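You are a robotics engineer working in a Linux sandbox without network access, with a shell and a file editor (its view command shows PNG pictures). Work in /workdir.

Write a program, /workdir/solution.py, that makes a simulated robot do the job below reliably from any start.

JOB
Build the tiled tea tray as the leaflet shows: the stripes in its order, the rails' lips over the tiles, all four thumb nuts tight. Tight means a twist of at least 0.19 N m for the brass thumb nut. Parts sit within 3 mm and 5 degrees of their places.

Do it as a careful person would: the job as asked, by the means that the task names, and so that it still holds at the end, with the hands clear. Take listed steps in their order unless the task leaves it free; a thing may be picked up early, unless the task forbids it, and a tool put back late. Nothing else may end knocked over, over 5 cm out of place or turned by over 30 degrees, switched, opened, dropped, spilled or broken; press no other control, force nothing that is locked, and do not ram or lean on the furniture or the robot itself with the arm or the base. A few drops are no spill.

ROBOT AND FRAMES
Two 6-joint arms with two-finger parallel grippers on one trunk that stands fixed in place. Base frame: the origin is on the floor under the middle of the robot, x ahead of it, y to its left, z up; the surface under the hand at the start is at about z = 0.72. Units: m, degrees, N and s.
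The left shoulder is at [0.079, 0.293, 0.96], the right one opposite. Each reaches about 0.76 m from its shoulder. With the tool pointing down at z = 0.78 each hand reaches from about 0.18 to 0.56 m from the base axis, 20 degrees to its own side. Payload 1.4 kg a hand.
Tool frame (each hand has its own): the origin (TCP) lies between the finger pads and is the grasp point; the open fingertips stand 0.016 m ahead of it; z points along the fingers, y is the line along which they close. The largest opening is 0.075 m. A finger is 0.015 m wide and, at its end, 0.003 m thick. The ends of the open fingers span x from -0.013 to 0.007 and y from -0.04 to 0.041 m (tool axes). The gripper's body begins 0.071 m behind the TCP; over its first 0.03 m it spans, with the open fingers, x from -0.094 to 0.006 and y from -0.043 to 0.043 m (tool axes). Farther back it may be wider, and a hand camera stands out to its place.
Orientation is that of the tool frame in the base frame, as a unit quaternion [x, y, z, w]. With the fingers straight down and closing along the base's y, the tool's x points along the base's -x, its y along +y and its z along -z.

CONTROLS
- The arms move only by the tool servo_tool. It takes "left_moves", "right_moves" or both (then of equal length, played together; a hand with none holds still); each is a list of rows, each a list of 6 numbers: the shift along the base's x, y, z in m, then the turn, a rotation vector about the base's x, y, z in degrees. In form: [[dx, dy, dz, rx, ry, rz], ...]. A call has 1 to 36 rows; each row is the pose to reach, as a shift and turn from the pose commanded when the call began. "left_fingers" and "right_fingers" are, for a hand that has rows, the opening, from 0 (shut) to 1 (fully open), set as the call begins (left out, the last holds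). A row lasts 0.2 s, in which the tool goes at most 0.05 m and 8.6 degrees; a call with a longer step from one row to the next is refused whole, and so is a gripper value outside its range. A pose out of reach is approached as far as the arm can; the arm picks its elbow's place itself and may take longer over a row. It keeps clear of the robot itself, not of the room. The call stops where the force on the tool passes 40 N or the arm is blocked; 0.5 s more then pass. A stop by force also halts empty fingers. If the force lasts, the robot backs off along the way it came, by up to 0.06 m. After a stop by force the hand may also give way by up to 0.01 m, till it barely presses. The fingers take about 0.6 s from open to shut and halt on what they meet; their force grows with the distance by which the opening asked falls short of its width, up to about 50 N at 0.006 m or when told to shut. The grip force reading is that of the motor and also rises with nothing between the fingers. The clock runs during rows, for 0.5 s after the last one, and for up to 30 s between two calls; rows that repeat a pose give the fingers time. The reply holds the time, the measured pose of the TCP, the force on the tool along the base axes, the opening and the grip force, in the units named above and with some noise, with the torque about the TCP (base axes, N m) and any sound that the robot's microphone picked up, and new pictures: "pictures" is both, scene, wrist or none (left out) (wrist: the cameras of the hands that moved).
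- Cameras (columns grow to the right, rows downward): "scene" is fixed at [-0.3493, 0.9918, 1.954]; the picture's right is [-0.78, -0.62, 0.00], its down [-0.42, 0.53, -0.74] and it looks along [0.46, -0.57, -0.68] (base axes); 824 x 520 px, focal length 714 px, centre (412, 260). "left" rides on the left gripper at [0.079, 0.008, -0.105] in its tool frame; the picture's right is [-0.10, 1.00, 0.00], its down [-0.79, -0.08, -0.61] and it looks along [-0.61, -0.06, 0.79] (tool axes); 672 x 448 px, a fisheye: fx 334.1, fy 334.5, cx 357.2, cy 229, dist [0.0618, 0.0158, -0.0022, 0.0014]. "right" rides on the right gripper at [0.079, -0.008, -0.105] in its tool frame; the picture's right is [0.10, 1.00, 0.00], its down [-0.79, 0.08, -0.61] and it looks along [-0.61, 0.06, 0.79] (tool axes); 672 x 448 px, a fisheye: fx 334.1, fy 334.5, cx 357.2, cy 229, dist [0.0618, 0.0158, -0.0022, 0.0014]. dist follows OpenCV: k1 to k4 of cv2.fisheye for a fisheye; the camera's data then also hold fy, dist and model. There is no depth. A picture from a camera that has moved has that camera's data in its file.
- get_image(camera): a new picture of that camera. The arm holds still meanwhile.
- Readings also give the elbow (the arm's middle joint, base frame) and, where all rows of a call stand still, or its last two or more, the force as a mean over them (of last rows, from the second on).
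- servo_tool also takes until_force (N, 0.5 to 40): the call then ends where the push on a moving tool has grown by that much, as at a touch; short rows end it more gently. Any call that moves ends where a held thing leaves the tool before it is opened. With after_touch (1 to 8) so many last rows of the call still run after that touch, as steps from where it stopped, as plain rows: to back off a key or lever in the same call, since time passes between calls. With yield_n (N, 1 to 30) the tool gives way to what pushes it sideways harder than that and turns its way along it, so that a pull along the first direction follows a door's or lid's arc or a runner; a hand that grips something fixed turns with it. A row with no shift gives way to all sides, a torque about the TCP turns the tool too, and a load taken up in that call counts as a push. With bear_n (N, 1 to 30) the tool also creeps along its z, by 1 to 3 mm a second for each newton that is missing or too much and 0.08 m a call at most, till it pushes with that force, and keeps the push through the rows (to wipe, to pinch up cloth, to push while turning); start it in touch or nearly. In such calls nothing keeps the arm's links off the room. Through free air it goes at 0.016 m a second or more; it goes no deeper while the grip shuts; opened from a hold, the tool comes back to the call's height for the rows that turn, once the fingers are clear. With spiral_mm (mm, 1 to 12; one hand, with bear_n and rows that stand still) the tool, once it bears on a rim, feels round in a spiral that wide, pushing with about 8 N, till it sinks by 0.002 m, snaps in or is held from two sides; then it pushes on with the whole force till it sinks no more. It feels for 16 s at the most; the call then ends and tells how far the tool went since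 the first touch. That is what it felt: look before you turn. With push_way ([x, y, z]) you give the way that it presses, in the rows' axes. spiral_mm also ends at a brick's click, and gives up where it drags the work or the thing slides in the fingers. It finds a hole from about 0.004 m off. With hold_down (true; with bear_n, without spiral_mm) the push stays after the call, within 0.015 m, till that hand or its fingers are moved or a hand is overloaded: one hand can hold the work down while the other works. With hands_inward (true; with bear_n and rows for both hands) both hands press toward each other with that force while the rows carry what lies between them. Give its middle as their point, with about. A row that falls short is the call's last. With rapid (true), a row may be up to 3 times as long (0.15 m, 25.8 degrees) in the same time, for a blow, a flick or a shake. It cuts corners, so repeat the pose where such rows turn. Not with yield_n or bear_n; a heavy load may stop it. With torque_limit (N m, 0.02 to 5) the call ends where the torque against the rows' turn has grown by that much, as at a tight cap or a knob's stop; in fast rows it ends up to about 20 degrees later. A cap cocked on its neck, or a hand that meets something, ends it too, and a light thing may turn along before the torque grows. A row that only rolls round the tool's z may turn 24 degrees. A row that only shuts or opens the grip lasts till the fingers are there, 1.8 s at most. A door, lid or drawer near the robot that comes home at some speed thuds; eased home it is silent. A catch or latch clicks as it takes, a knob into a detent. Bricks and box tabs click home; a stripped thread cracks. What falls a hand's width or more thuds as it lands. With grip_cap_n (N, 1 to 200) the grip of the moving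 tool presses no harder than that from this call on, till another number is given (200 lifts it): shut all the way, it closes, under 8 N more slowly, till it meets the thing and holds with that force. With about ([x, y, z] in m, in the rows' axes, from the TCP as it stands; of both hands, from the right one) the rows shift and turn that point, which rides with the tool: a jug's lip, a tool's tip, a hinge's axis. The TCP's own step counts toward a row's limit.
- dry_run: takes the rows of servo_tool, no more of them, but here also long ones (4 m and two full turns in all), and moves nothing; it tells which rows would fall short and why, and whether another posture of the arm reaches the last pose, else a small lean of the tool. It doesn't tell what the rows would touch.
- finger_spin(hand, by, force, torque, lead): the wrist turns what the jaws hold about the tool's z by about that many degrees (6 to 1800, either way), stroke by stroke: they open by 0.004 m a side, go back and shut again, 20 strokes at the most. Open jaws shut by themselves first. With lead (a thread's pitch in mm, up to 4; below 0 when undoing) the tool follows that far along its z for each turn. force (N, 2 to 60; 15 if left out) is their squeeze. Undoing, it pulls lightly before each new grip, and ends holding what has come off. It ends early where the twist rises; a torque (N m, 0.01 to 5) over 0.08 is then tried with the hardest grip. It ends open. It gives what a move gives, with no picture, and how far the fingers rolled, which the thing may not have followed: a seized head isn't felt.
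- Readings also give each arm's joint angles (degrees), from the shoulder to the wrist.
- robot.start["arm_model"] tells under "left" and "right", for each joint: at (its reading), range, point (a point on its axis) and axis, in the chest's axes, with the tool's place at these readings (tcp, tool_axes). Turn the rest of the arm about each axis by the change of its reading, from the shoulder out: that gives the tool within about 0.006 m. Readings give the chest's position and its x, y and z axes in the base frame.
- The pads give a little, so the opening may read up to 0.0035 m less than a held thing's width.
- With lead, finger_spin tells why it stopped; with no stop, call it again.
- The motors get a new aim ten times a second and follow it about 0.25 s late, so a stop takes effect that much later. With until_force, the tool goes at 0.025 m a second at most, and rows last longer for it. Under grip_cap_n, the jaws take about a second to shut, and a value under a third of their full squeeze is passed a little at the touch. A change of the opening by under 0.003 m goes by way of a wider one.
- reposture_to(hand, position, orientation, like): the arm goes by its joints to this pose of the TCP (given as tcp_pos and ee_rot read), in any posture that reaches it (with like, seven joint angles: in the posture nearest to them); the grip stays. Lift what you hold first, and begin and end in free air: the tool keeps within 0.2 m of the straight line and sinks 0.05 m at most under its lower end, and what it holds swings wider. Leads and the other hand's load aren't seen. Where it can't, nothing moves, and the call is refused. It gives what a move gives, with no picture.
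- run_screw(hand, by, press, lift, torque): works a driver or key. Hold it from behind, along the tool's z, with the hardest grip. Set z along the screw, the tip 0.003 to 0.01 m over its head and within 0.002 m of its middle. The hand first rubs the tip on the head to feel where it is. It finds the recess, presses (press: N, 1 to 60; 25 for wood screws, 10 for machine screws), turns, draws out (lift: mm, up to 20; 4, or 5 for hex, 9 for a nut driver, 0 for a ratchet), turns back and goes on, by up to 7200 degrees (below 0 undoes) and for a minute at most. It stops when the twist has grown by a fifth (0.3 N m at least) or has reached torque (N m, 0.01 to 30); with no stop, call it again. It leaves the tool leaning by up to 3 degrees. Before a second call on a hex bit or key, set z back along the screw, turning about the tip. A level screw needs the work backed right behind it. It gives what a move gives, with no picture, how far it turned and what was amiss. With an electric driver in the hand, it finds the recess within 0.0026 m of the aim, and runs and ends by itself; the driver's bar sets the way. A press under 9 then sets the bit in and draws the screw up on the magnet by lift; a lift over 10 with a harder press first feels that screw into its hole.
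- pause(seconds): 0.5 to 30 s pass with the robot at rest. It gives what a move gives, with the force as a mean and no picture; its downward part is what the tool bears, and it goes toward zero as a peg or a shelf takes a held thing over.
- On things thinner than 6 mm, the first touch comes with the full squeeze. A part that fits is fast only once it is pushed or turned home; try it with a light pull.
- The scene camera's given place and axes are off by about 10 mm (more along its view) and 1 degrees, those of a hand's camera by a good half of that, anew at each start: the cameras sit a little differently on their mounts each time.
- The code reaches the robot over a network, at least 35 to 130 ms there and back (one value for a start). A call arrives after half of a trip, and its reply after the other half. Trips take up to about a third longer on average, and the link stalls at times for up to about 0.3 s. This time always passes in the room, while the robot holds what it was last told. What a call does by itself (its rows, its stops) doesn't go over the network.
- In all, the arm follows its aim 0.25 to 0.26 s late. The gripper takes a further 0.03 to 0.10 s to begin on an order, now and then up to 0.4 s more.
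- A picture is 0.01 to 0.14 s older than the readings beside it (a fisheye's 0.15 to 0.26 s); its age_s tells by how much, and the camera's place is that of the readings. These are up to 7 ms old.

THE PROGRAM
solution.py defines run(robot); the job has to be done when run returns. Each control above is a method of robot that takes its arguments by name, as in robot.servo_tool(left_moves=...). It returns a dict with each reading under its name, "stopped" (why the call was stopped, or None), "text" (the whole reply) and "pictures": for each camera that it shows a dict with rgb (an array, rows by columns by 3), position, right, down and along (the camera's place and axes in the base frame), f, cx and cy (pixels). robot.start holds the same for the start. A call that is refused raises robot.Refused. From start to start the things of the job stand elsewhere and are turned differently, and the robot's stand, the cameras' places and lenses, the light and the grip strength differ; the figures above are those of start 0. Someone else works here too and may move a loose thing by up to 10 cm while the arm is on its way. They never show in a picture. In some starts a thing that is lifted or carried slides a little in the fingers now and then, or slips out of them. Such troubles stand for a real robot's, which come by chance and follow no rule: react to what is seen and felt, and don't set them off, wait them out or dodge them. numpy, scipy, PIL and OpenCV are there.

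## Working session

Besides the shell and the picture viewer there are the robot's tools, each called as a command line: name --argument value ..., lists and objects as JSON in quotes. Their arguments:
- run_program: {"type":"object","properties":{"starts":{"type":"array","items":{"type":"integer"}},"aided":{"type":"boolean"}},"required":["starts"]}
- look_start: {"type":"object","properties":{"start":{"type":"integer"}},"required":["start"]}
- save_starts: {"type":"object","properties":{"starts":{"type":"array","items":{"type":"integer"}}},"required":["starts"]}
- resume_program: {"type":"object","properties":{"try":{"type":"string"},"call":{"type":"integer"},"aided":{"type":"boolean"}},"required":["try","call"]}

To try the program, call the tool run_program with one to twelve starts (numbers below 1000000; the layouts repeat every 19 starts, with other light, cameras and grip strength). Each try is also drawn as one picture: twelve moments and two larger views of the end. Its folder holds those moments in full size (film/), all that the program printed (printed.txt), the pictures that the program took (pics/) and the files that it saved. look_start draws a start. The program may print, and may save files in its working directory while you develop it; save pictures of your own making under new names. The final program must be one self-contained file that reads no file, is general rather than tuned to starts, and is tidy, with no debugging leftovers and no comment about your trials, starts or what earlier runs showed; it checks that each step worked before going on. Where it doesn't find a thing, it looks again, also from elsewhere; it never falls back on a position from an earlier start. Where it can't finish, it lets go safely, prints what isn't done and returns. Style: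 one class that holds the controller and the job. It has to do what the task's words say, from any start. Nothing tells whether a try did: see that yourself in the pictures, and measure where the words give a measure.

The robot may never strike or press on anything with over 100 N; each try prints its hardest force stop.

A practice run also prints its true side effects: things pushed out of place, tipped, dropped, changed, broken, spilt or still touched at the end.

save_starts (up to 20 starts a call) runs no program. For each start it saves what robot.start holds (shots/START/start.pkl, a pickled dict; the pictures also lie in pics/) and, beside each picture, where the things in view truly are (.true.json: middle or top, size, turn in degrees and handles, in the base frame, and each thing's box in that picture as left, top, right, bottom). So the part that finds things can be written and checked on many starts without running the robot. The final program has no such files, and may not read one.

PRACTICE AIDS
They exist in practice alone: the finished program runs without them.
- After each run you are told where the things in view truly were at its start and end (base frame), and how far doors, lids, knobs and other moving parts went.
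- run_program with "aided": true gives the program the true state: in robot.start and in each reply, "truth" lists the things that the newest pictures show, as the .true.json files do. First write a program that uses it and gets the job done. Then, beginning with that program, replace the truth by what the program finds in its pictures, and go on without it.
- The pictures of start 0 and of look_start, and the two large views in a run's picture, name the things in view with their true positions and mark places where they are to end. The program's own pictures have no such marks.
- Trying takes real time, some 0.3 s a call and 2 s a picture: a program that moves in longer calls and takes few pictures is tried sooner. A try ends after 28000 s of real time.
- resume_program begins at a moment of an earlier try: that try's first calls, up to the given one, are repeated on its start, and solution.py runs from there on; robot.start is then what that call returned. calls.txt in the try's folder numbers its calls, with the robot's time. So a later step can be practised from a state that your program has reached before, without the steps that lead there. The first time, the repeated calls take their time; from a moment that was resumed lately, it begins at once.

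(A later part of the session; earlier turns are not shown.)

run_program --starts '[63,71,75,67,73,59,60,61,64,65,66,70]' --aided true

```text
start 63: the program ran to its end; ended at 1405 s after 490 calls; force stops 0; side effects: none; picture: runs/012_start63/film.png
truly, at the start (base frame, m): walnut base board middle [0.37, -0.01, 0.746], turned -90.0 degrees; wide white tile middle [0.488, 0.242, 0.733], turned -90.0 degrees; narrow grey tile middle [0.488, 0.202, 0.733], turned -90.0 degrees; wide white tile middle [0.488, 0.369, 0.733], turned -90.0 degrees; narrow black tile middle [0.488, 0.329, 0.733], turned -90.0 degrees; wide beige tile middle [0.488, 0.289, 0.733], turned -90.0 degrees; narrow black tile middle [0.546, 0.107, 0.725], turned 139.0 degrees; wide white tile middle [0.332, 0.209, 0.733], turned -90.0 degrees; narrow grey tile middle [0.488, 0.409, 0.733], turned -90.0 degrees; wide beige tile middle [0.332, 0.322, 0.733], turned -90.0 degrees; narrow grey tile middle [0.332, 0.282, 0.733], turned -90.0 degrees; wide white tile middle [0.332, 0.369, 0.733], turned -90.0 degrees; narrow black tile middle [0.332, 0.409, 0.733], turned -90.0 degrees; long rail middle [0.43, -0.23, 0.735], turned 0.0 degrees; handle bar middle [0.5, -0.353, 0.749], turned -90.0 degrees; long rail middle [0.43, -0.288, 0.735], turned 0.0 degrees
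truly, at the end (base frame, m): walnut base board middle [0.37, -0.01, 0.746], turned -90.0 degrees; wide white tile middle [0.371, -0.022, 0.735], turned -90.0 degrees; narrow grey tile middle [0.371, -0.045, 0.735], turned -90.0 degrees; wide white tile middle [0.371, -0.116, 0.735], turned -90.0 degrees; narrow black tile middle [0.37, 0.001, 0.735], turned -90.0 degrees; wide beige tile middle [0.371, -0.069, 0.735], turned -90.0 degrees; narrow black tile middle [0.367, -0.139, 0.737], turned 90.0 degrees; wide white tile middle [0.371, 0.07, 0.735], turned -90.0 degrees; narrow grey tile middle [0.371, -0.093, 0.735], turned -90.0 degrees; wide beige tile middle [0.37, 0.024, 0.735], turned -90.0 degrees; narrow grey tile middle [0.369, 0.093, 0.735], turned -90.0 degrees; wide white tile middle [0.371, 0.116, 0.735], turned -90.0 degrees; narrow black tile middle [0.37, 0.047, 0.735], turned -90.0 degrees; long rail middle [0.43, -0.23, 0.735], turned 0.0 degrees; handle bar middle [0.5, -0.353, 0.749], turned -90.0 degrees; long rail middle [0.43, -0.288, 0.735], turned 0.0 degrees
Traceback (most recent call last):
  File "solution.py", line 2177, in run
    (MAIN or TrayBuilder.build)(b)
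    ~~~~~~~~~~~~~~~~~~~~~~~~~~~^^^
  File "solution.py", line 2206, in MAIN
    b.carry_on(range(13) if _TILES else (13, 14, 15, 16, 18, 19))
    ~~~~~~~~~~^^^^^^^^^^^^^^^^^^^^^^^^^^^^^^^^^^^^^^^^^^^^^^^^^^^
  File "solution.py", line 2076, in carry_on
    self.persist(*step)
    ~~~~~~~~~~~~^^^^^^^
  File "solution.py", line 2065, in persist
    raise RuntimeError(trouble)
RuntimeError: a tile does not lie flat

calls 490 t 1404.8 wall 3276 cpu 182

start 71: the program ran to its end; ended at 632 s after 236 calls; force stops 0; side effects: none; picture: runs/012_start71/film.png
truly, at the start (base frame, m): walnut base board middle [0.47, -0.01, 0.746], turned -90.0 degrees; wide white tile middle [0.586, 0.244, 0.733], turned -91.0 degrees; narrow grey tile middle [0.585, 0.204, 0.733], turned -91.0 degrees; wide white tile middle [0.588, 0.371, 0.733], turned -91.0 degrees; narrow black tile middle [0.587, 0.331, 0.733], turned -91.0 degrees; wide beige tile middle [0.587, 0.291, 0.733], turned -91.0 degrees; narrow black tile middle [0.656, 0.142, 0.725], turned -104.0 degrees; wide white tile middle [0.429, 0.214, 0.733], turned -91.0 degrees; narrow grey tile middle [0.589, 0.411, 0.733], turned -91.0 degrees; wide beige tile middle [0.431, 0.327, 0.733], turned -91.0 degrees; narrow grey tile middle [0.402, 0.265, 0.733], turned -91.0 degrees; wide white tile middle [0.432, 0.374, 0.733], turned -91.0 degrees; narrow black tile middle [0.433, 0.414, 0.733], turned -91.0 degrees; long rail middle [0.53, -0.23, 0.735], turned 0.0 degrees; handle bar middle [0.6, -0.353, 0.749], turned -90.0 degrees; long rail middle [0.53, -0.288, 0.735], turned 0.0 degrees
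truly, at the end (base frame, m): walnut base board middle [0.47, -0.01, 0.746], turned -90.0 degrees; wide white tile middle [0.47, -0.025, 0.735], turned -90.0 degrees; narrow grey tile middle [0.471, -0.048, 0.735], turned -90.0 degrees; wide white tile middle [0.47, -0.117, 0.735], turned -90.0 degrees; narrow black tile middle [0.47, -0.002, 0.735], turned -90.0 degrees; wide beige tile middle [0.47, -0.071, 0.735], turned -90.0 degrees; narrow black tile middle [0.47, -0.142, 0.735], turned -90.0 degrees; wide white tile middle [0.471, 0.115, 0.735], turned -90.0 degrees; narrow grey tile middle [0.47, -0.094, 0.735], turned -90.0 degrees; wide beige tile middle [0.47, 0.021, 0.735], turned -90.0 degrees; narrow grey tile middle [0.469, 0.092, 0.735], turned -90.0 degrees; wide white tile middle [0.47, 0.068, 0.735], turned -90.0 degrees; narrow black tile middle [0.47, 0.045, 0.735], turned -90.0 degrees; long rail middle [0.53, -0.23, 0.735], turned 0.0 degrees; handle bar middle [0.6, -0.353, 0.749], turned -90.0 degrees; long rail middle [0.53, -0.288, 0.735], turned 0.0 degrees
calls 236 t 632.3 wall 2177 cpu 112

start 75: the program ran to its end; ended at 684 s after 276 calls; force stops 0; side effects: none; picture: runs/012_start75/film.png
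truly, at the start (base frame, m): walnut base board middle [0.365, 0.001, 0.746], turned -89.0 degrees; wide white tile middle [0.488, 0.241, 0.733], turned -90.0 degrees; narrow grey tile middle [0.587, 0.077, 0.725], turned 86.0 degrees; wide white tile middle [0.637, 0.199, 0.725], turned 18.0 degrees; narrow black tile middle [0.488, 0.328, 0.733], turned -90.0 degrees; wide beige tile middle [0.488, 0.288, 0.733], turned -90.0 degrees; narrow black tile middle [0.332, 0.248, 0.733], turned -90.0 degrees; wide white tile middle [0.332, 0.208, 0.733], turned -90.0 degrees; narrow grey tile middle [0.537, 0.363, 0.733], turned 92.0 degrees; wide beige tile middle [0.332, 0.321, 0.733], turned -90.0 degrees; narrow grey tile middle [0.332, 0.281, 0.733], turned -90.0 degrees; wide white tile middle [0.332, 0.368, 0.733], turned -90.0 degrees; narrow black tile middle [0.235, 0.323, 0.725], turned -3.0 degrees; long rail middle [0.43, -0.23, 0.735], turned 0.0 degrees; handle bar middle [0.5, -0.353, 0.749], turned -90.0 degrees; long rail middle [0.43, -0.288, 0.735], turned 0.0 degrees
truly, at the end (base frame, m): walnut base board middle [0.365, 0.001, 0.746], turned -89.0 degrees; wide white tile middle [0.366, -0.011, 0.735], turned -89.0 degrees; narrow grey tile middle [0.367, -0.08, 0.735], turned 91.0 degrees; wide white tile middle [0.367, -0.106, 0.735], turned 91.0 degrees; narrow black tile middle [0.367, -0.13, 0.735], turned -89.0 degrees; wide beige tile middle [0.367, -0.057, 0.735], turned -89.0 degrees; narrow black tile middle [0.365, 0.012, 0.735], turned -89.0 degrees; wide white tile middle [0.365, 0.081, 0.735], turned -89.0 degrees; narrow grey tile middle [0.365, -0.034, 0.735], turned 91.0 degrees; wide beige tile middle [0.366, 0.035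, 0.735], turned -89.0 degrees; narrow grey tile middle [0.364, 0.104, 0.735], turned -89.0 degrees; wide white tile middle [0.364, 0.127, 0.735], turned -89.0 degrees; narrow black tile middle [0.365, 0.058, 0.735], turned -89.0 degrees; long rail middle [0.43, -0.23, 0.735], turned 0.0 degrees; handle bar middle [0.5, -0.353, 0.749], turned -90.0 degrees; long rail middle [0.43, -0.288, 0.735], turned 0.0 degrees
calls 276 t 683.9 wall 2251 cpu 104

start 67: the program ran to its end; ended at 1601 s after 552 calls; force stops 1, the hardest at 46 N; side effects: none; picture: runs/012_start67/film.png
truly, at the start (base frame, m): walnut base board middle [0.485, -0.049, 0.746], turned -88.0 degrees; wide white tile middle [0.588, 0.192, 0.733], turned -90.0 degrees; narrow grey tile middle [0.665, 0.079, 0.729], turned 8.0 degrees; wide white tile middle [0.588, 0.319, 0.733], turned -90.0 degrees; narrow black tile middle [0.588, 0.279, 0.733], turned -90.0 degrees; wide beige tile middle [0.672, 0.239, 0.732], turned 90.0 degrees; narrow black tile middle [0.432, 0.199, 0.733], turned -90.0 degrees; wide white tile middle [0.432, 0.159, 0.733], turned -90.0 degrees; narrow grey tile middle [0.588, 0.359, 0.733], turned -90.0 degrees; wide beige tile middle [0.432, 0.272, 0.733], turned -90.0 degrees; narrow grey tile middle [0.335, 0.295, 0.725], turned -2.0 degrees; wide white tile middle [0.432, 0.319, 0.733], turned -90.0 degrees; narrow black tile middle [0.432, 0.359, 0.733], turned -90.0 degrees; long rail middle [0.53, -0.28, 0.735], turned 0.0 degrees; handle bar middle [0.6, -0.403, 0.749], turned -90.0 degrees; long rail middle [0.53, -0.338, 0.735], turned 0.0 degrees
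truly, at the end (base frame, m): walnut base board middle [0.485, -0.049, 0.746], turned -88.0 degrees; wide white tile middle [0.489, -0.157, 0.735], turned -88.0 degrees; narrow grey tile middle [0.488, -0.133, 0.735], turned 92.0 degrees; wide white tile middle [0.485, -0.063, 0.735], turned -88.0 degrees; narrow black tile middle [0.49, -0.18, 0.735], turned -88.0 degrees; wide beige tile middle [0.486, -0.109, 0.735], turned 92.0 degrees; narrow black tile middle [0.485, -0.04, 0.735], turned -88.0 degrees; wide white tile middle [0.482, 0.036, 0.735], turned -89.0 degrees; narrow grey tile middle [0.485, -0.086, 0.735], turned -88.0 degrees; wide beige tile middle [0.484, -0.017, 0.735], turned -88.0 degrees; narrow grey tile middle [0.481, 0.059, 0.735], turned -89.0 degrees; wide white tile middle [0.48, 0.083, 0.737], turned -89.0 degrees; narrow black tile middle [0.483, 0.009, 0.735], turned -90.0 degrees; long rail middle [0.53, -0.28, 0.735], turned 0.0 degrees; handle bar middle [0.6, -0.403, 0.749], turned -90.0 degrees; long rail middle [0.53, -0.338, 0.735], turned 0.0 degrees
Traceback (most recent call last):
  File "solution.py", line 2177, in run
    (MAIN or TrayBuilder.build)(b)
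    ~~~~~~~~~~~~~~~~~~~~~~~~~~~^^^
  File "solution.py", line 2206, in MAIN
    b.carry_on(range(13) if _TILES else (13, 14, 15, 16, 18, 19))
    ~~~~~~~~~~^^^^^^^^^^^^^^^^^^^^^^^^^^^^^^^^^^^^^^^^^^^^^^^^^^^
  File "solution.py", line 2076, in carry_on
    self.persist(*step)
    ~~~~~~~~~~~~^^^^^^^
  File "solution.py", line 2065, in persist
    raise RuntimeError(trouble)
RuntimeError: a tile does not lie flat

calls 552 t 1600.7 wall 3285 cpu 211

start 73: the program ran to its end; ended at 757 s after 283 calls; force stops 0; side effects: none; picture: runs/012_start73/film.png
truly, at the start (base frame, m): walnut base board middle [0.476, -0.108, 0.746], turned -90.0 degrees; wide white tile middle [0.588, 0.142, 0.733], turned -90.0 degrees; narrow grey tile middle [0.633, 0.029, 0.729], turned 24.0 degrees; wide white tile middle [0.588, 0.269, 0.733], turned -90.0 degrees; narrow black tile middle [0.588, 0.229, 0.733], turned -90.0 degrees; wide beige tile middle [0.588, 0.189, 0.733], turned -90.0 degrees; narrow black tile middle [0.432, 0.149, 0.733], turned -90.0 degrees; wide white tile middle [0.432, 0.109, 0.733], turned -90.0 degrees; narrow grey tile middle [0.588, 0.309, 0.733], turned -90.0 degrees; wide beige tile middle [0.432, 0.222, 0.733], turned -90.0 degrees; narrow grey tile middle [0.432, 0.182, 0.733], turned -90.0 degrees; wide white tile middle [0.432, 0.269, 0.733], turned -90.0 degrees; narrow black tile middle [0.399, 0.324, 0.733], turned -90.0 degrees; long rail middle [0.53, -0.33, 0.735], turned 0.0 degrees; handle bar middle [0.6, -0.453, 0.749], turned -90.0 degrees; long rail middle [0.53, -0.388, 0.735], turned 0.0 degrees
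truly, at the end (base frame, m): walnut base board middle [0.477, -0.105, 0.746], turned -90.0 degrees; wide white tile middle [0.478, -0.214, 0.735], turned -90.0 degrees; narrow grey tile middle [0.477, -0.187, 0.735], turned -90.0 degrees; wide white tile middle [0.477, -0.118, 0.735], turned -90.0 degrees; narrow black tile middle [0.476, -0.238, 0.735], turned -90.0 degrees; wide beige tile middle [0.478, -0.164, 0.735], turned -90.0 degrees; narrow black tile middle [0.477, -0.095, 0.735], turned -90.0 degrees; wide white tile middle [0.477, -0.026, 0.735], turned -90.0 degrees; narrow grey tile middle [0.476, -0.141, 0.735], turned -90.0 degrees; wide beige tile middle [0.477, -0.072, 0.735], turned -90.0 degrees; narrow grey tile middle [0.477, -0.003, 0.735], turned -90.0 degrees; wide white tile middle [0.477, 0.02, 0.735], turned -90.0 degrees; narrow black tile middle [0.476, -0.049, 0.735], turned -90.0 degrees; long rail middle [0.53, -0.33, 0.735], turned 0.0 degrees; handle bar middle [0.6, -0.453, 0.749], turned -90.0 degrees; long rail middle [0.53, -0.388, 0.735], turned 0.0 degrees
calls 283 t 757.2 wall 2411 cpu 145

start 59: the program ran to its end; ended at 486 s after 160 calls; force stops 0; side effects: inlay nut3 is still touched; picture: runs/012_start59/film.png
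truly, at the start (base frame, m): walnut base board middle [0.424, 0.046, 0.746], turned -87.0 degrees; wide white tile middle [0.597, 0.324, 0.733], turned -81.0 degrees; narrow grey tile middle [0.538, 0.252, 0.733], turned -90.0 degrees; wide white tile middle [0.538, 0.419, 0.733], turned -90.0 degrees; narrow black tile middle [0.538, 0.379, 0.733], turned -90.0 degrees; wide beige tile middle [0.614, 0.097, 0.725], turned -78.0 degrees; narrow black tile middle [0.382, 0.299, 0.733], turned -90.0 degrees; wide white tile middle [0.382, 0.259, 0.733], turned -90.0 degrees; narrow grey tile middle [0.538, 0.459, 0.733], turned -90.0 degrees; wide beige tile middle [0.382, 0.372, 0.733], turned -90.0 degrees; narrow grey tile middle [0.382, 0.332, 0.733], turned -90.0 degrees; wide white tile middle [0.382, 0.419, 0.733], turned -90.0 degrees; narrow black tile middle [0.367, 0.466, 0.733], turned 90.0 degrees; long rail middle [0.48, -0.18, 0.735], turned 0.0 degrees; handle bar middle [0.55, -0.303, 0.749], turned -90.0 degrees; long rail middle [0.48, -0.238, 0.735], turned 0.0 degrees
truly, at the end (base frame, m): walnut base board middle [0.424, 0.046, 0.746], turned -87.0 degrees; wide white tile middle [0.597, 0.324, 0.733], turned -81.0 degrees; narrow grey tile middle [0.538, 0.252, 0.733], turned -90.0 degrees; wide white tile middle [0.538, 0.419, 0.733], turned -90.0 degrees; narrow black tile middle [0.538, 0.379, 0.733], turned -90.0 degrees; wide beige tile middle [0.614, 0.097, 0.725], turned -78.0 degrees; narrow black tile middle [0.382, 0.299, 0.733], turned -90.0 degrees; wide white tile middle [0.382, 0.259, 0.733], turned -90.0 degrees; narrow grey tile middle [0.538, 0.459, 0.733], turned -90.0 degrees; wide beige tile middle [0.382, 0.372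, 0.733], turned -90.0 degrees; narrow grey tile middle [0.382, 0.332, 0.733], turned -90.0 degrees; wide white tile middle [0.382, 0.419, 0.733], turned -90.0 degrees; narrow black tile middle [0.367, 0.466, 0.733], turned 90.0 degrees; long rail middle [0.503, 0.05, 0.74], turned 93.0 degrees; handle bar middle [0.415, 0.199, 0.768], turned 94.0 degrees; long rail middle [0.344, 0.042, 0.74], turned -87.0 degrees
Traceback (most recent call last):
  File "solution.py", line 2177, in run
    (MAIN or TrayBuilder.build)(b)
    ~~~~~~~~~~~~~~~~~~~~~~~~~~~^^^
  File "solution.py", line 2206, in MAIN
    b.carry_on(range(13) if _TILES else (13, 14, 15, 16, 18, 19))
    ~~~~~~~~~~^^^^^^^^^^^^^^^^^^^^^^^^^^^^^^^^^^^^^^^^^^^^^^^^^^^
  File "solution.py", line 2076, in carry_on
    self.persist(*step)
    ~~~~~~~~~~~~^^^^^^^
  File "solution.py", line 2065, in persist
    raise RuntimeError(trouble)
RuntimeError: there is no room to put the nut down

calls 160 t 485.7 wall 1587 cpu 100

start 60: the program ran to its end; ended at 2336 s after 640 calls; force stops 0; side effects: inlay nut3 is still touched; picture: runs/012_start60/film.png
truly, at the start (base frame, m): walnut base board middle [0.43, 0.045, 0.746], turned -88.0 degrees; wide white tile middle [0.538, 0.292, 0.733], turned -90.0 degrees; narrow grey tile middle [0.602, 0.161, 0.725], turned 139.0 degrees; wide white tile middle [0.538, 0.419, 0.733], turned -90.0 degrees; narrow black tile middle [0.538, 0.379, 0.733], turned -90.0 degrees; wide beige tile middle [0.538, 0.339, 0.733], turned -90.0 degrees; narrow black tile middle [0.382, 0.299, 0.733], turned -90.0 degrees; wide white tile middle [0.382, 0.259, 0.733], turned -90.0 degrees; narrow grey tile middle [0.538, 0.459, 0.733], turned -90.0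 degrees; wide beige tile middle [0.382, 0.372, 0.733], turned -90.0 degrees; narrow grey tile middle [0.656, 0.317, 0.725], turned -170.0 degrees; wide white tile middle [0.382, 0.419, 0.733], turned -90.0 degrees; narrow black tile middle [0.382, 0.459, 0.733], turned -90.0 degrees; long rail middle [0.48, -0.18, 0.735], turned 0.0 degrees; handle bar middle [0.55, -0.303, 0.749], turned -90.0 degrees; long rail middle [0.48, -0.238, 0.735], turned 0.0 degrees
truly, at the end (base frame, m): walnut base board middle [0.451, 0.054, 0.746], turned -107.0 degrees; wide white tile middle [0.537, 0.294, 0.733], turned -91.0 degrees; narrow grey tile middle [0.611, 0.157, 0.725], turned 146.0 degrees; wide white tile middle [0.538, 0.421, 0.733], turned -91.0 degrees; narrow black tile middle [0.538, 0.381, 0.733], turned -91.0 degrees; wide beige tile middle [0.537, 0.341, 0.733], turned -91.0 degrees; narrow black tile middle [0.381, 0.303, 0.733], turned -91.0 degrees; wide white tile middle [0.381, 0.263, 0.733], turned -91.0 degrees; narrow grey tile middle [0.539, 0.461, 0.733], turned -91.0 degrees; wide beige tile middle [0.382, 0.376, 0.733], turned -91.0 degrees; narrow grey tile middle [0.656, 0.317, 0.725], turned -170.0 degrees; wide white tile middle [0.382, 0.423, 0.733], turned -91.0 degrees; narrow black tile middle [0.383, 0.463, 0.733], turned -91.0 degrees; long rail middle [0.527, 0.029, 0.74], turned 73.0 degrees; handle bar middle [0.498, 0.2, 0.768], turned 73.0 degrees; long rail middle [0.375, 0.078, 0.74], turned -107.0 degrees
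Traceback (most recent call last):
  File "solution.py", line 2177, in run
    (MAIN or TrayBuilder.build)(b)
    ~~~~~~~~~~~~~~~~~~~~~~~~~~~^^^
  File "solution.py", line 2206, in MAIN
    b.carry_on(range(13) if _TILES else (13, 14, 15, 16, 18, 19))
    ~~~~~~~~~~^^^^^^^^^^^^^^^^^^^^^^^^^^^^^^^^^^^^^^^^^^^^^^^^^^^
  File "solution.py", line 2076, in carry_on
    self.persist(*step)
    ~~~~~~~~~~~~^^^^^^^
  File "solution.py", line 2065, in persist
    raise RuntimeError(trouble)
RuntimeError: a nut does not run down its stud

calls 640 t 2335.7 wall 5189 cpu 162

start 61: the program ran to its end; ended at 644 s after 193 calls; force stops 0; side effects: none; picture: runs/012_start61/film.png
truly, at the start (base frame, m): walnut base board middle [0.37, 0.04, 0.746], turned -90.0 degrees; wide white tile middle [0.55, 0.138, 0.725], turned 159.0 degrees; narrow grey tile middle [0.537, 0.271, 0.733], turned -93.0 degrees; wide white tile middle [0.482, 0.42, 0.733], turned -89.0 degrees; narrow black tile middle [0.483, 0.38, 0.733], turned -89.0 degrees; wide beige tile middle [0.484, 0.34, 0.733], turned -89.0 degrees; narrow black tile middle [0.243, 0.113, 0.725], turned 172.0 degrees; wide white tile middle [0.33, 0.257, 0.733], turned -89.0 degrees; narrow grey tile middle [0.481, 0.46, 0.733], turned -89.0 degrees; wide beige tile middle [0.327, 0.37, 0.733], turned -89.0 degrees; narrow grey tile middle [0.328, 0.33, 0.733], turned -89.0 degrees; wide white tile middle [0.326, 0.417, 0.733], turned -89.0 degrees; narrow black tile middle [0.325, 0.457, 0.733], turned -89.0 degrees; long rail middle [0.43, -0.18, 0.735], turned 0.0 degrees; handle bar middle [0.5, -0.303, 0.749], turned -90.0 degrees; long rail middle [0.43, -0.238, 0.735], turned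 0.0 degrees
truly, at the end (base frame, m): walnut base board middle [0.37, 0.04, 0.746], turned -90.0 degrees; wide white tile middle [0.55, 0.138, 0.725], turned 159.0 degrees; narrow grey tile middle [0.537, 0.271, 0.733], turned -93.0 degrees; wide white tile middle [0.482, 0.42, 0.733], turned -89.0 degrees; narrow black tile middle [0.483, 0.38, 0.733], turned -89.0 degrees; wide beige tile middle [0.484, 0.34, 0.733], turned -89.0 degrees; narrow black tile middle [0.243, 0.113, 0.725], turned 172.0 degrees; wide white tile middle [0.33, 0.257, 0.733], turned -89.0 degrees; narrow grey tile middle [0.481, 0.46, 0.733], turned -89.0 degrees; wide beige tile middle [0.327, 0.37, 0.733], turned -89.0 degrees; narrow grey tile middle [0.328, 0.33, 0.733], turned -89.0 degrees; wide white tile middle [0.326, 0.417, 0.733], turned -89.0 degrees; narrow black tile middle [0.325, 0.457, 0.733], turned -89.0 degrees; long rail middle [0.29, 0.041, 0.74], turned -90.0 degrees; handle bar middle [0.371, 0.193, 0.768], turned 90.0 degrees; long rail middle [0.449, 0.039, 0.74], turned 90.0 degrees
Traceback (most recent call last):
  File "solution.py", line 2177, in run
    (MAIN or TrayBuilder.build)(b)
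    ~~~~~~~~~~~~~~~~~~~~~~~~~~~^^^
  File "solution.py", line 2206, in MAIN
    b.carry_on(range(13) if _TILES else (13, 14, 15, 16, 18, 19))
    ~~~~~~~~~~^^^^^^^^^^^^^^^^^^^^^^^^^^^^^^^^^^^^^^^^^^^^^^^^^^^
  File "solution.py", line 2076, in carry_on
    self.persist(*step)
    ~~~~~~~~~~~~^^^^^^^
  File "solution.py", line 2065, in persist
    raise RuntimeError(trouble)
RuntimeError: the nut is out of reach

calls 193 t 643.6 wall 2002 cpu 156

start 64: the program ran to its end; ended at 2062 s after 606 calls; force stops 0; side effects: inlay nut0 is still touched; picture: runs/012_start64/film.png
truly, at the start (base frame, m): walnut base board middle [0.461, 0.008, 0.746], turned -89.0 degrees; wide white tile middle [0.65, 0.141, 0.725], turned 93.0 degrees; narrow grey tile middle [0.594, 0.208, 0.733], turned -90.0 degrees; wide white tile middle [0.593, 0.375, 0.733], turned -90.0 degrees; narrow black tile middle [0.593, 0.335, 0.733], turned -90.0 degrees; wide beige tile middle [0.593, 0.295, 0.733], turned -90.0 degrees; narrow black tile middle [0.438, 0.254, 0.733], turned -90.0 degrees; wide white tile middle [0.438, 0.214, 0.733], turned -90.0 degrees; narrow grey tile middle [0.592, 0.415, 0.733], turned -90.0 degrees; wide beige tile middle [0.437, 0.327, 0.733], turned -90.0 degrees; narrow grey tile middle [0.437, 0.287, 0.733], turned -90.0 degrees; wide white tile middle [0.437, 0.374, 0.733], turned -90.0 degrees; narrow black tile middle [0.436, 0.414, 0.733], turned -90.0 degrees; long rail middle [0.53, -0.23, 0.735], turned 0.0 degrees; handle bar middle [0.6, -0.353, 0.749], turned -90.0 degrees; long rail middle [0.53, -0.288, 0.735], turned 0.0 degrees
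truly, at the end (base frame, m): walnut base board middle [0.507, 0.001, 0.746], turned -91.0 degrees; wide white tile middle [0.686, 0.136, 0.725], turned 95.0 degrees; narrow grey tile middle [0.594, 0.208, 0.733], turned -90.0 degrees; wide white tile middle [0.593, 0.375, 0.733], turned -90.0 degrees; narrow black tile middle [0.593, 0.335, 0.733], turned -90.0 degrees; wide beige tile middle [0.593, 0.295, 0.733], turned -90.0 degrees; narrow black tile middle [0.438, 0.254, 0.733], turned -90.0 degrees; wide white tile middle [0.438, 0.214, 0.733], turned -90.0 degrees; narrow grey tile middle [0.592, 0.415, 0.733], turned -90.0 degrees; wide beige tile middle [0.437, 0.327, 0.733], turned -90.0 degrees; narrow grey tile middle [0.437, 0.287, 0.733], turned -90.0 degrees; wide white tile middle [0.437, 0.374, 0.733], turned -90.0 degrees; narrow black tile middle [0.436, 0.414, 0.733], turned -90.0 degrees; long rail middle [0.586, -0.001, 0.74], turned 89.0 degrees; handle bar middle [0.51, 0.153, 0.768], turned 89.0 degrees; long rail middle [0.427, 0.001, 0.74], turned -91.0 degrees
Traceback (most recent call last):
  File "solution.py", line 2177, in run
    (MAIN or TrayBuilder.build)(b)
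    ~~~~~~~~~~~~~~~~~~~~~~~~~~~^^^
  File "solution.py", line 2206, in MAIN
    b.carry_on(range(13) if _TILES else (13, 14, 15, 16, 18, 19))
    ~~~~~~~~~~^^^^^^^^^^^^^^^^^^^^^^^^^^^^^^^^^^^^^^^^^^^^^^^^^^^
  File "solution.py", line 2076, in carry_on
    self.persist(*step)
    ~~~~~~~~~~~~^^^^^^^
  File "solution.py", line 2065, in persist
    raise RuntimeError(trouble)
RuntimeError: a nut does not run down its stud

calls 606 t 2062.0 wall 4715 cpu 150

start 65: the program ran to its end; ended at 2346 s after 671 calls; force stops 0; side effects: inlay nut0 is still touched; picture: runs/012_start65/film.png
truly, at the start (base frame, m): walnut base board middle [0.47, 0.09, 0.746], turned -90.0 degrees; wide white tile middle [0.598, 0.352, 0.733], turned -89.0 degrees; narrow grey tile middle [0.598, 0.312, 0.733], turned -89.0 degrees; wide white tile middle [0.596, 0.479, 0.733], turned -89.0 degrees; narrow black tile middle [0.649, 0.207, 0.725], turned 19.0 degrees; wide beige tile middle [0.597, 0.399, 0.733], turned -89.0 degrees; narrow black tile middle [0.442, 0.357, 0.733], turned -89.0 degrees; wide white tile middle [0.442, 0.317, 0.733], turned -89.0 degrees; narrow grey tile middle [0.596, 0.519, 0.733], turned -89.0 degrees; wide beige tile middle [0.441, 0.43, 0.733], turned -89.0 degrees; narrow grey tile middle [0.441, 0.39, 0.733], turned -89.0 degrees; wide white tile middle [0.44, 0.477, 0.733], turned -89.0 degrees; narrow black tile middle [0.44, 0.517, 0.733], turned -89.0 degrees; long rail middle [0.53, -0.13, 0.735], turned 0.0 degrees; handle bar middle [0.6, -0.253, 0.749], turned -90.0 degrees; long rail middle [0.53, -0.188, 0.735], turned 0.0 degrees
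truly, at the end (base frame, m): walnut base board middle [0.479, 0.119, 0.746], turned -100.0 degrees; wide white tile middle [0.597, 0.354, 0.733], turned -90.0 degrees; narrow grey tile middle [0.597, 0.314, 0.733], turned -90.0 degrees; wide white tile middle [0.596, 0.481, 0.733], turned -90.0 degrees; narrow black tile middle [0.649, 0.207, 0.725], turned 19.0 degrees; wide beige tile middle [0.597, 0.401, 0.733], turned -90.0 degrees; narrow black tile middle [0.441, 0.361, 0.733], turned -90.0 degrees; wide white tile middle [0.441, 0.321, 0.733], turned -90.0 degrees; narrow grey tile middle [0.596, 0.521, 0.733], turned -90.0 degrees; wide beige tile middle [0.441, 0.434, 0.733], turned -90.0 degrees; narrow grey tile middle [0.441, 0.394, 0.733], turned -90.0 degrees; wide white tile middle [0.44, 0.481, 0.733], turned -90.0 degrees; narrow black tile middle [0.44, 0.521, 0.733], turned -90.0 degrees; long rail middle [0.558, 0.105, 0.74], turned 80.0 degrees; long rail middle [0.401, 0.133, 0.74], turned -100.0 degrees; handle bar middle [0.507, 0.27, 0.768], turned 80.0 degrees
Traceback (most recent call last):
  File "solution.py", line 2177, in run
    (MAIN or TrayBuilder.build)(b)
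    ~~~~~~~~~~~~~~~~~~~~~~~~~~~^^^
  File "solution.py", line 2206, in MAIN
    b.carry_on(range(13) if _TILES else (13, 14, 15, 16, 18, 19))
    ~~~~~~~~~~^^^^^^^^^^^^^^^^^^^^^^^^^^^^^^^^^^^^^^^^^^^^^^^^^^^
  File "solution.py", line 2076, in carry_on
    self.persist(*step)
    ~~~~~~~~~~~~^^^^^^^
  File "solution.py", line 2065, in persist
    raise RuntimeError(trouble)
RuntimeError: a nut does not run down its stud

calls 671 t 2346.1 wall 5152 cpu 175

start 66: the program ran to its end; ended at 2181 s after 620 calls; force stops 0; side effects: inlay nut0 is still touched; picture: runs/012_start66/film.png
truly, at the start (base frame, m): walnut base board middle [0.456, -0.047, 0.746], turned -88.0 degrees; wide white tile middle [0.591, 0.2, 0.733], turned -89.0 degrees; narrow grey tile middle [0.631, 0.038, 0.725], turned 151.0 degrees; wide white tile middle [0.588, 0.327, 0.733], turned -89.0 degrees; narrow black tile middle [0.589, 0.287, 0.733], turned -89.0 degrees; wide beige tile middle [0.59, 0.247, 0.733], turned -89.0 degrees; narrow black tile middle [0.435, 0.203, 0.733], turned -89.0 degrees; wide white tile middle [0.436, 0.163, 0.733], turned -89.0 degrees; narrow grey tile middle [0.587, 0.367, 0.733], turned -89.0 degrees; wide beige tile middle [0.433, 0.276, 0.733], turned -89.0 degrees; narrow grey tile middle [0.434, 0.236, 0.733], turned -89.0 degrees; wide white tile middle [0.432, 0.323, 0.733], turned -89.0 degrees; narrow black tile middle [0.431, 0.363, 0.733], turned -89.0 degrees; long rail middle [0.53, -0.28, 0.735], turned 0.0 degrees; handle bar middle [0.6, -0.403, 0.749], turned -90.0 degrees; long rail middle [0.53, -0.338, 0.735], turned 0.0 degrees
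truly, at the end (base frame, m): walnut base board middle [0.462, -0.03, 0.746], turned -94.0 degrees; wide white tile middle [0.59, 0.201, 0.733], turned -89.0 degrees; narrow grey tile middle [0.631, 0.038, 0.725], turned 151.0 degrees; wide white tile middle [0.588, 0.328, 0.733], turned -89.0 degrees; narrow black tile middle [0.589, 0.288, 0.733], turned -89.0 degrees; wide beige tile middle [0.589, 0.248, 0.733], turned -89.0 degrees; narrow black tile middle [0.434, 0.205, 0.733], turned -89.0 degrees; wide white tile middle [0.435, 0.165, 0.733], turned -89.0 degrees; narrow grey tile middle [0.588, 0.368, 0.733], turned -89.0 degrees; wide beige tile middle [0.433, 0.278, 0.733], turned -89.0 degrees; narrow grey tile middle [0.434, 0.238, 0.733], turned -89.0 degrees; wide white tile middle [0.432, 0.325, 0.733], turned -89.0 degrees; narrow black tile middle [0.432, 0.365, 0.733], turned -89.0 degrees; long rail middle [0.383, -0.024, 0.74], turned -94.0 degrees; handle bar middle [0.472, 0.122, 0.768], turned -95.0 degrees; long rail middle [0.541, -0.036, 0.74], turned 85.0 degrees
Traceback (most recent call last):
  File "solution.py", line 2177, in run
    (MAIN or TrayBuilder.build)(b)
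    ~~~~~~~~~~~~~~~~~~~~~~~~~~~^^^
  File "solution.py", line 2206, in MAIN
    b.carry_on(range(13) if _TILES else (13, 14, 15, 16, 18, 19))
    ~~~~~~~~~~^^^^^^^^^^^^^^^^^^^^^^^^^^^^^^^^^^^^^^^^^^^^^^^^^^^
  File "solution.py", line 2076, in carry_on
    self.persist(*step)
    ~~~~~~~~~~~~^^^^^^^
  File "solution.py", line 2065, in persist
    raise RuntimeError(trouble)
RuntimeError: a nut does not run down its stud

calls 620 t 2181.4 wall 4789 cpu 161

start 70: the program ran to its end; ended at 1647 s after 476 calls; force stops 1, the hardest at 40 N; side effects: none; picture: runs/012_start70/film.png
truly, at the start (base frame, m): walnut base board middle [0.461, -0.012, 0.746], turned -91.0 degrees; wide white tile middle [0.595, 0.247, 0.733], turned -87.0 degrees; narrow grey tile middle [0.597, 0.207, 0.733], turned -87.0 degrees; wide white tile middle [0.588, 0.374, 0.733], turned -87.0 degrees; narrow black tile middle [0.59, 0.334, 0.733], turned -87.0 degrees; wide beige tile middle [0.592, 0.294, 0.733], turned -87.0 degrees; narrow black tile middle [0.444, 0.194, 0.733], turned -97.0 degrees; wide white tile middle [0.65, 0.091, 0.725], turned -97.0 degrees; narrow grey tile middle [0.586, 0.414, 0.733], turned -87.0 degrees; wide beige tile middle [0.435, 0.319, 0.733], turned -87.0 degrees; narrow grey tile middle [0.437, 0.279, 0.733], turned -87.0 degrees; wide white tile middle [0.432, 0.366, 0.733], turned -87.0 degrees; narrow black tile middle [0.43, 0.406, 0.733], turned -87.0 degrees; long rail middle [0.53, -0.23, 0.735], turned 0.0 degrees; handle bar middle [0.6, -0.353, 0.749], turned -90.0 degrees; long rail middle [0.53, -0.288, 0.735], turned 0.0 degrees
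truly, at the end (base frame, m): walnut base board middle [0.466, -0.003, 0.746], turned -98.0 degrees; wide white tile middle [0.595, 0.247, 0.733], turned -87.0 degrees; narrow grey tile middle [0.597, 0.207, 0.733], turned -87.0 degrees; wide white tile middle [0.588, 0.374, 0.733], turned -87.0 degrees; narrow black tile middle [0.59, 0.334, 0.733], turned -87.0 degrees; wide beige tile middle [0.592, 0.294, 0.733], turned -87.0 degrees; narrow black tile middle [0.444, 0.194, 0.733], turned -97.0 degrees; wide white tile middle [0.65, 0.091, 0.725], turned -97.0 degrees; narrow grey tile middle [0.586, 0.414, 0.733], turned -87.0 degrees; wide beige tile middle [0.435, 0.319, 0.733], turned -87.0 degrees; narrow grey tile middle [0.437, 0.279, 0.733], turned -87.0 degrees; wide white tile middle [0.432, 0.366, 0.733], turned -87.0 degrees; narrow black tile middle [0.43, 0.406, 0.733], turned -87.0 degrees; long rail middle [0.546, -0.015, 0.74], turned 82.0 degrees; handle bar middle [0.487, 0.148, 0.768], turned -98.0 degrees; long rail middle [0.387, 0.009, 0.74], turned -98.0 degrees
Traceback (most recent call last):
  File "solution.py", line 2177, in run
    (MAIN or TrayBuilder.build)(b)
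    ~~~~~~~~~~~~~~~~~~~~~~~~~~~^^^
  File "solution.py", line 2206, in MAIN
    b.carry_on(range(13) if _TILES else (13, 14, 15, 16, 18, 19))
    ~~~~~~~~~~^^^^^^^^^^^^^^^^^^^^^^^^^^^^^^^^^^^^^^^^^^^^^^^^^^^
  File "solution.py", line 2076, in carry_on
    self.persist(*step)
    ~~~~~~~~~~~~^^^^^^^
  File "solution.py", line 2065, in persist
    raise RuntimeError(trouble)
RuntimeError: the left hand was stopped

calls 476 t 1646.9 wall 3841 cpu 117
```

```bash
cd /workdir; for s in 59 60 61 64 65 66 70; do echo "== $s"; grep -E "STEP|TROUBLE|PECK|reference|STROKE|TWIST" runs/012_start$s/log.txt | cut -c1-150 | awk '/PECK (rail|bar)/{p++; next} {if(p) printf("      (%d pecks)\n",p); p=0; print}' | head -24; done
```

```text
== 59
  28  110.3 STEP 13 the front rail
      (1 pecks)
  59  218.0 STEP 14 the back rail
      (1 pecks)
  76  268.1 STEP 15 the left bar
      (1 pecks)
 107  349.4 STEP 16 the right bar
      (2 pecks)
 131  403.5 STEP 18 nut 2
 134  421.8 TROUBLE the nut is not where it was
 145  449.1 TROUBLE the fingers missed the nut
 150  464.1 TROUBLE the nut is out of reach
 158  482.4 TROUBLE a place is out of the right hand's reach
 160  485.7 TROUBLE there is no room to put the nut down
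== 60
  28  111.2 STEP 13 the front rail
      (1 pecks)
  56  201.4 TROUBLE the rail sticks on its studs
      (1 pecks)
  81  271.1 STEP 14 the back rail
      (1 pecks)
  99  323.5 STEP 15 the left bar
      (1 pecks)
 129  406.0 STEP 16 the right bar
      (1 pecks)
 149  455.7 STEP 18 nut 2
 167  502.5 NUT reference 0.69 [-2.1 0.6 0.7 -0.2 0.2 0.0]
 171  509.4 PECK nut aim [0.0 -0.0 0.4] at [-0.0 0.6 -7.3 -0.1 -0.3 0.4] ends [-7.3] [ True]
 172  511.3 STROKE left 15 17
 264  879.6 TROUBLE a nut does not run down its stud
 266  883.2 STROKE left 15 17
 358 1245.1 TROUBLE a nut does not run down its stud
 360 1248.2 STROKE left 15 17
 452 1608.8 TROUBLE a nut does not run down its stud
 454 1612.3 STROKE left 15 17
 546 1976.8 TROUBLE a nut does not run down its stud
 548 1980.3 STROKE left 15 17
 640 2335.7 TROUBLE a nut does not run down its stud
== 61
  28  112.5 STEP 13 the front rail
  30  150.3 TROUBLE the rail is not where it was
  59  321.9 TROUBLE a rail is not to be found
      (1 pecks)
  78  376.3 STEP 14 the back rail
      (2 pecks)
 109  453.2 STEP 15 the left bar
      (3 pecks)
 135  502.6 TROUBLE the bar sticks on its studs
      (1 pecks)
 159  570.5 STEP 16 the right bar
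      (1 pecks)
 177  616.8 STEP 18 nut 2
 183  627.8 TROUBLE the fingers missed the nut
 187  636.0 TROUBLE the nut is out of reach
 189  638.8 TROUBLE the nut is out of reach
 191  641.3 TROUBLE the nut is out of reach
 193  643.6 TROUBLE the nut is out of reach
== 64
  28  109.9 STEP 13 the front rail
      (1 pecks)
  58  215.2 STEP 14 the back rail
      (2 pecks)
  86  279.7 STEP 15 the left bar
      (2 pecks)
 122  368.9 STEP 16 the right bar
      (1 pecks)
 140  415.3 STEP 18 nut 2
 158  459.7 NUT reference 1.15 [-0.6 -0.4 1.1 0.1 0.0 0.0]
 162  466.0 PECK nut aim [0.0 -0.0 0.4] at [-0.7 -0.7 -6.9 -0.1 -0.5 0.5] ends [-6.9] [ True]
 163  467.4 STROKE left 15 17
 255  823.0 TROUBLE a nut does not run down its stud
 257  826.4 STROKE left 15 17
 322 1076.0 TROUBLE the board is not where it was
 326 1089.1 STROKE left 22 13
 418 1414.7 TROUBLE a nut does not run down its stud
 420 1417.9 STROKE left 22 14
 512 1759.5 TROUBLE a nut does not run down its stud
 514 1762.6 STROKE left 22 11
 606 2062.0 TROUBLE a nut does not run down its stud
== 65
  28  111.2 STEP 13 the front rail
      (1 pecks)
  60  219.9 STEP 14 the back rail
      (3 pecks)
  91  292.1 TROUBLE the rail sticks on its studs
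      (3 pecks)
 131  382.9 STEP 15 the left bar
      (1 pecks)
 157  456.9 STEP 16 the right bar
      (1 pecks)
 174  501.4 STEP 18 nut 2
 196  550.3 NUT reference 0.20 [-1.2 0.2 0.2 0.0 -0.2 0.2]
 200  556.2 PECK nut aim [0.0 -0.0 0.4] at [-0.4 0.6 -0.3 -0.2 -0.1 0.5] ends [-0.3] [False]
 202  560.0 PECK nut aim [0.3 -0.2 0.1] at [0.8 -0.1 -7.1 -0.1 -1.1 0.1] ends [-7.1] [ True]
 203  561.9 STROKE left 15 17
 295  913.4 TROUBLE a nut does not run down its stud
 297  916.7 STROKE left 15 17
 389 1272.5 TROUBLE a nut does not run down its stud
 391 1275.9 STROKE left 15 17
 483 1634.0 TROUBLE a nut does not run down its stud
 485 1637.3 STROKE left 22 15
 577 1982.4 TROUBLE a nut does not run down its stud
 579 1985.8 STROKE left 22 17
 671 2346.1 TROUBLE a nut does not run down its stud
== 66
  28  113.1 STEP 13 the front rail
      (1 pecks)
  59  222.5 STEP 14 the back rail
      (1 pecks)
  78  275.8 STEP 15 the left bar
      (1 pecks)
  98  333.1 STEP 16 the right bar
 100  342.0 TROUBLE the bar is not where it was
      (1 pecks)
 124  398.9 STEP 18 nut 2
 144  450.9 NUT reference 1.01 [-1.2 0.8 1.0 0.2 0.7 -0.2]
 151  461.5 PECK nut aim [0.0 -0.1 0.4] at [-0.8 -0.8 -7.0 -0.0 0.4 0.2] ends [-7.0] [ True]
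 152  463.0 STROKE left 15 17
 244  810.3 TROUBLE a nut does not run down its stud
 246  813.1 STROKE left 15 17
 338 1164.6 TROUBLE a nut does not run down its stud
 340 1167.7 STROKE left 15 17
 432 1513.4 TROUBLE a nut does not run down its stud
 434 1516.4 STROKE left 30 17
 526 1863.4 TROUBLE a nut does not run down its stud
 528 1866.5 STROKE left 22 14
 620 2181.4 TROUBLE a nut does not run down its stud
== 70
  28  108.9 STEP 13 the front rail
      (1 pecks)
  59  215.9 STEP 14 the back rail
      (1 pecks)
  79  269.0 STEP 15 the left bar
      (1 pecks)
  96  321.1 STEP 16 the right bar
      (1 pecks)
 117  370.2 STEP 18 nut 2
 134  413.9 NUT reference 1.03 [-1.8 0.2 1.0 0.3 0.4 -0.2]
 140  422.4 PECK nut aim [0.0 -0.0 0.4] at [-0.2 0.5 -6.9 0.1 0.0 0.6] ends [-6.9] [ True]
 141  423.7 STROKE left 15 17
 233  769.8 TROUBLE a nut does not run down its stud
 235  772.8 STROKE left 15 17
 327 1104.1 TROUBLE a nut does not run down its stud
 329 1107.0 STROKE left 15 17
 421 1448.4 TROUBLE a nut does not run down its stud
 423 1451.4 STROKE left 15 17
 474 1643.4 TROUBLE the board is not where it was
 476 1646.9 TROUBLE the left hand was stopped
```

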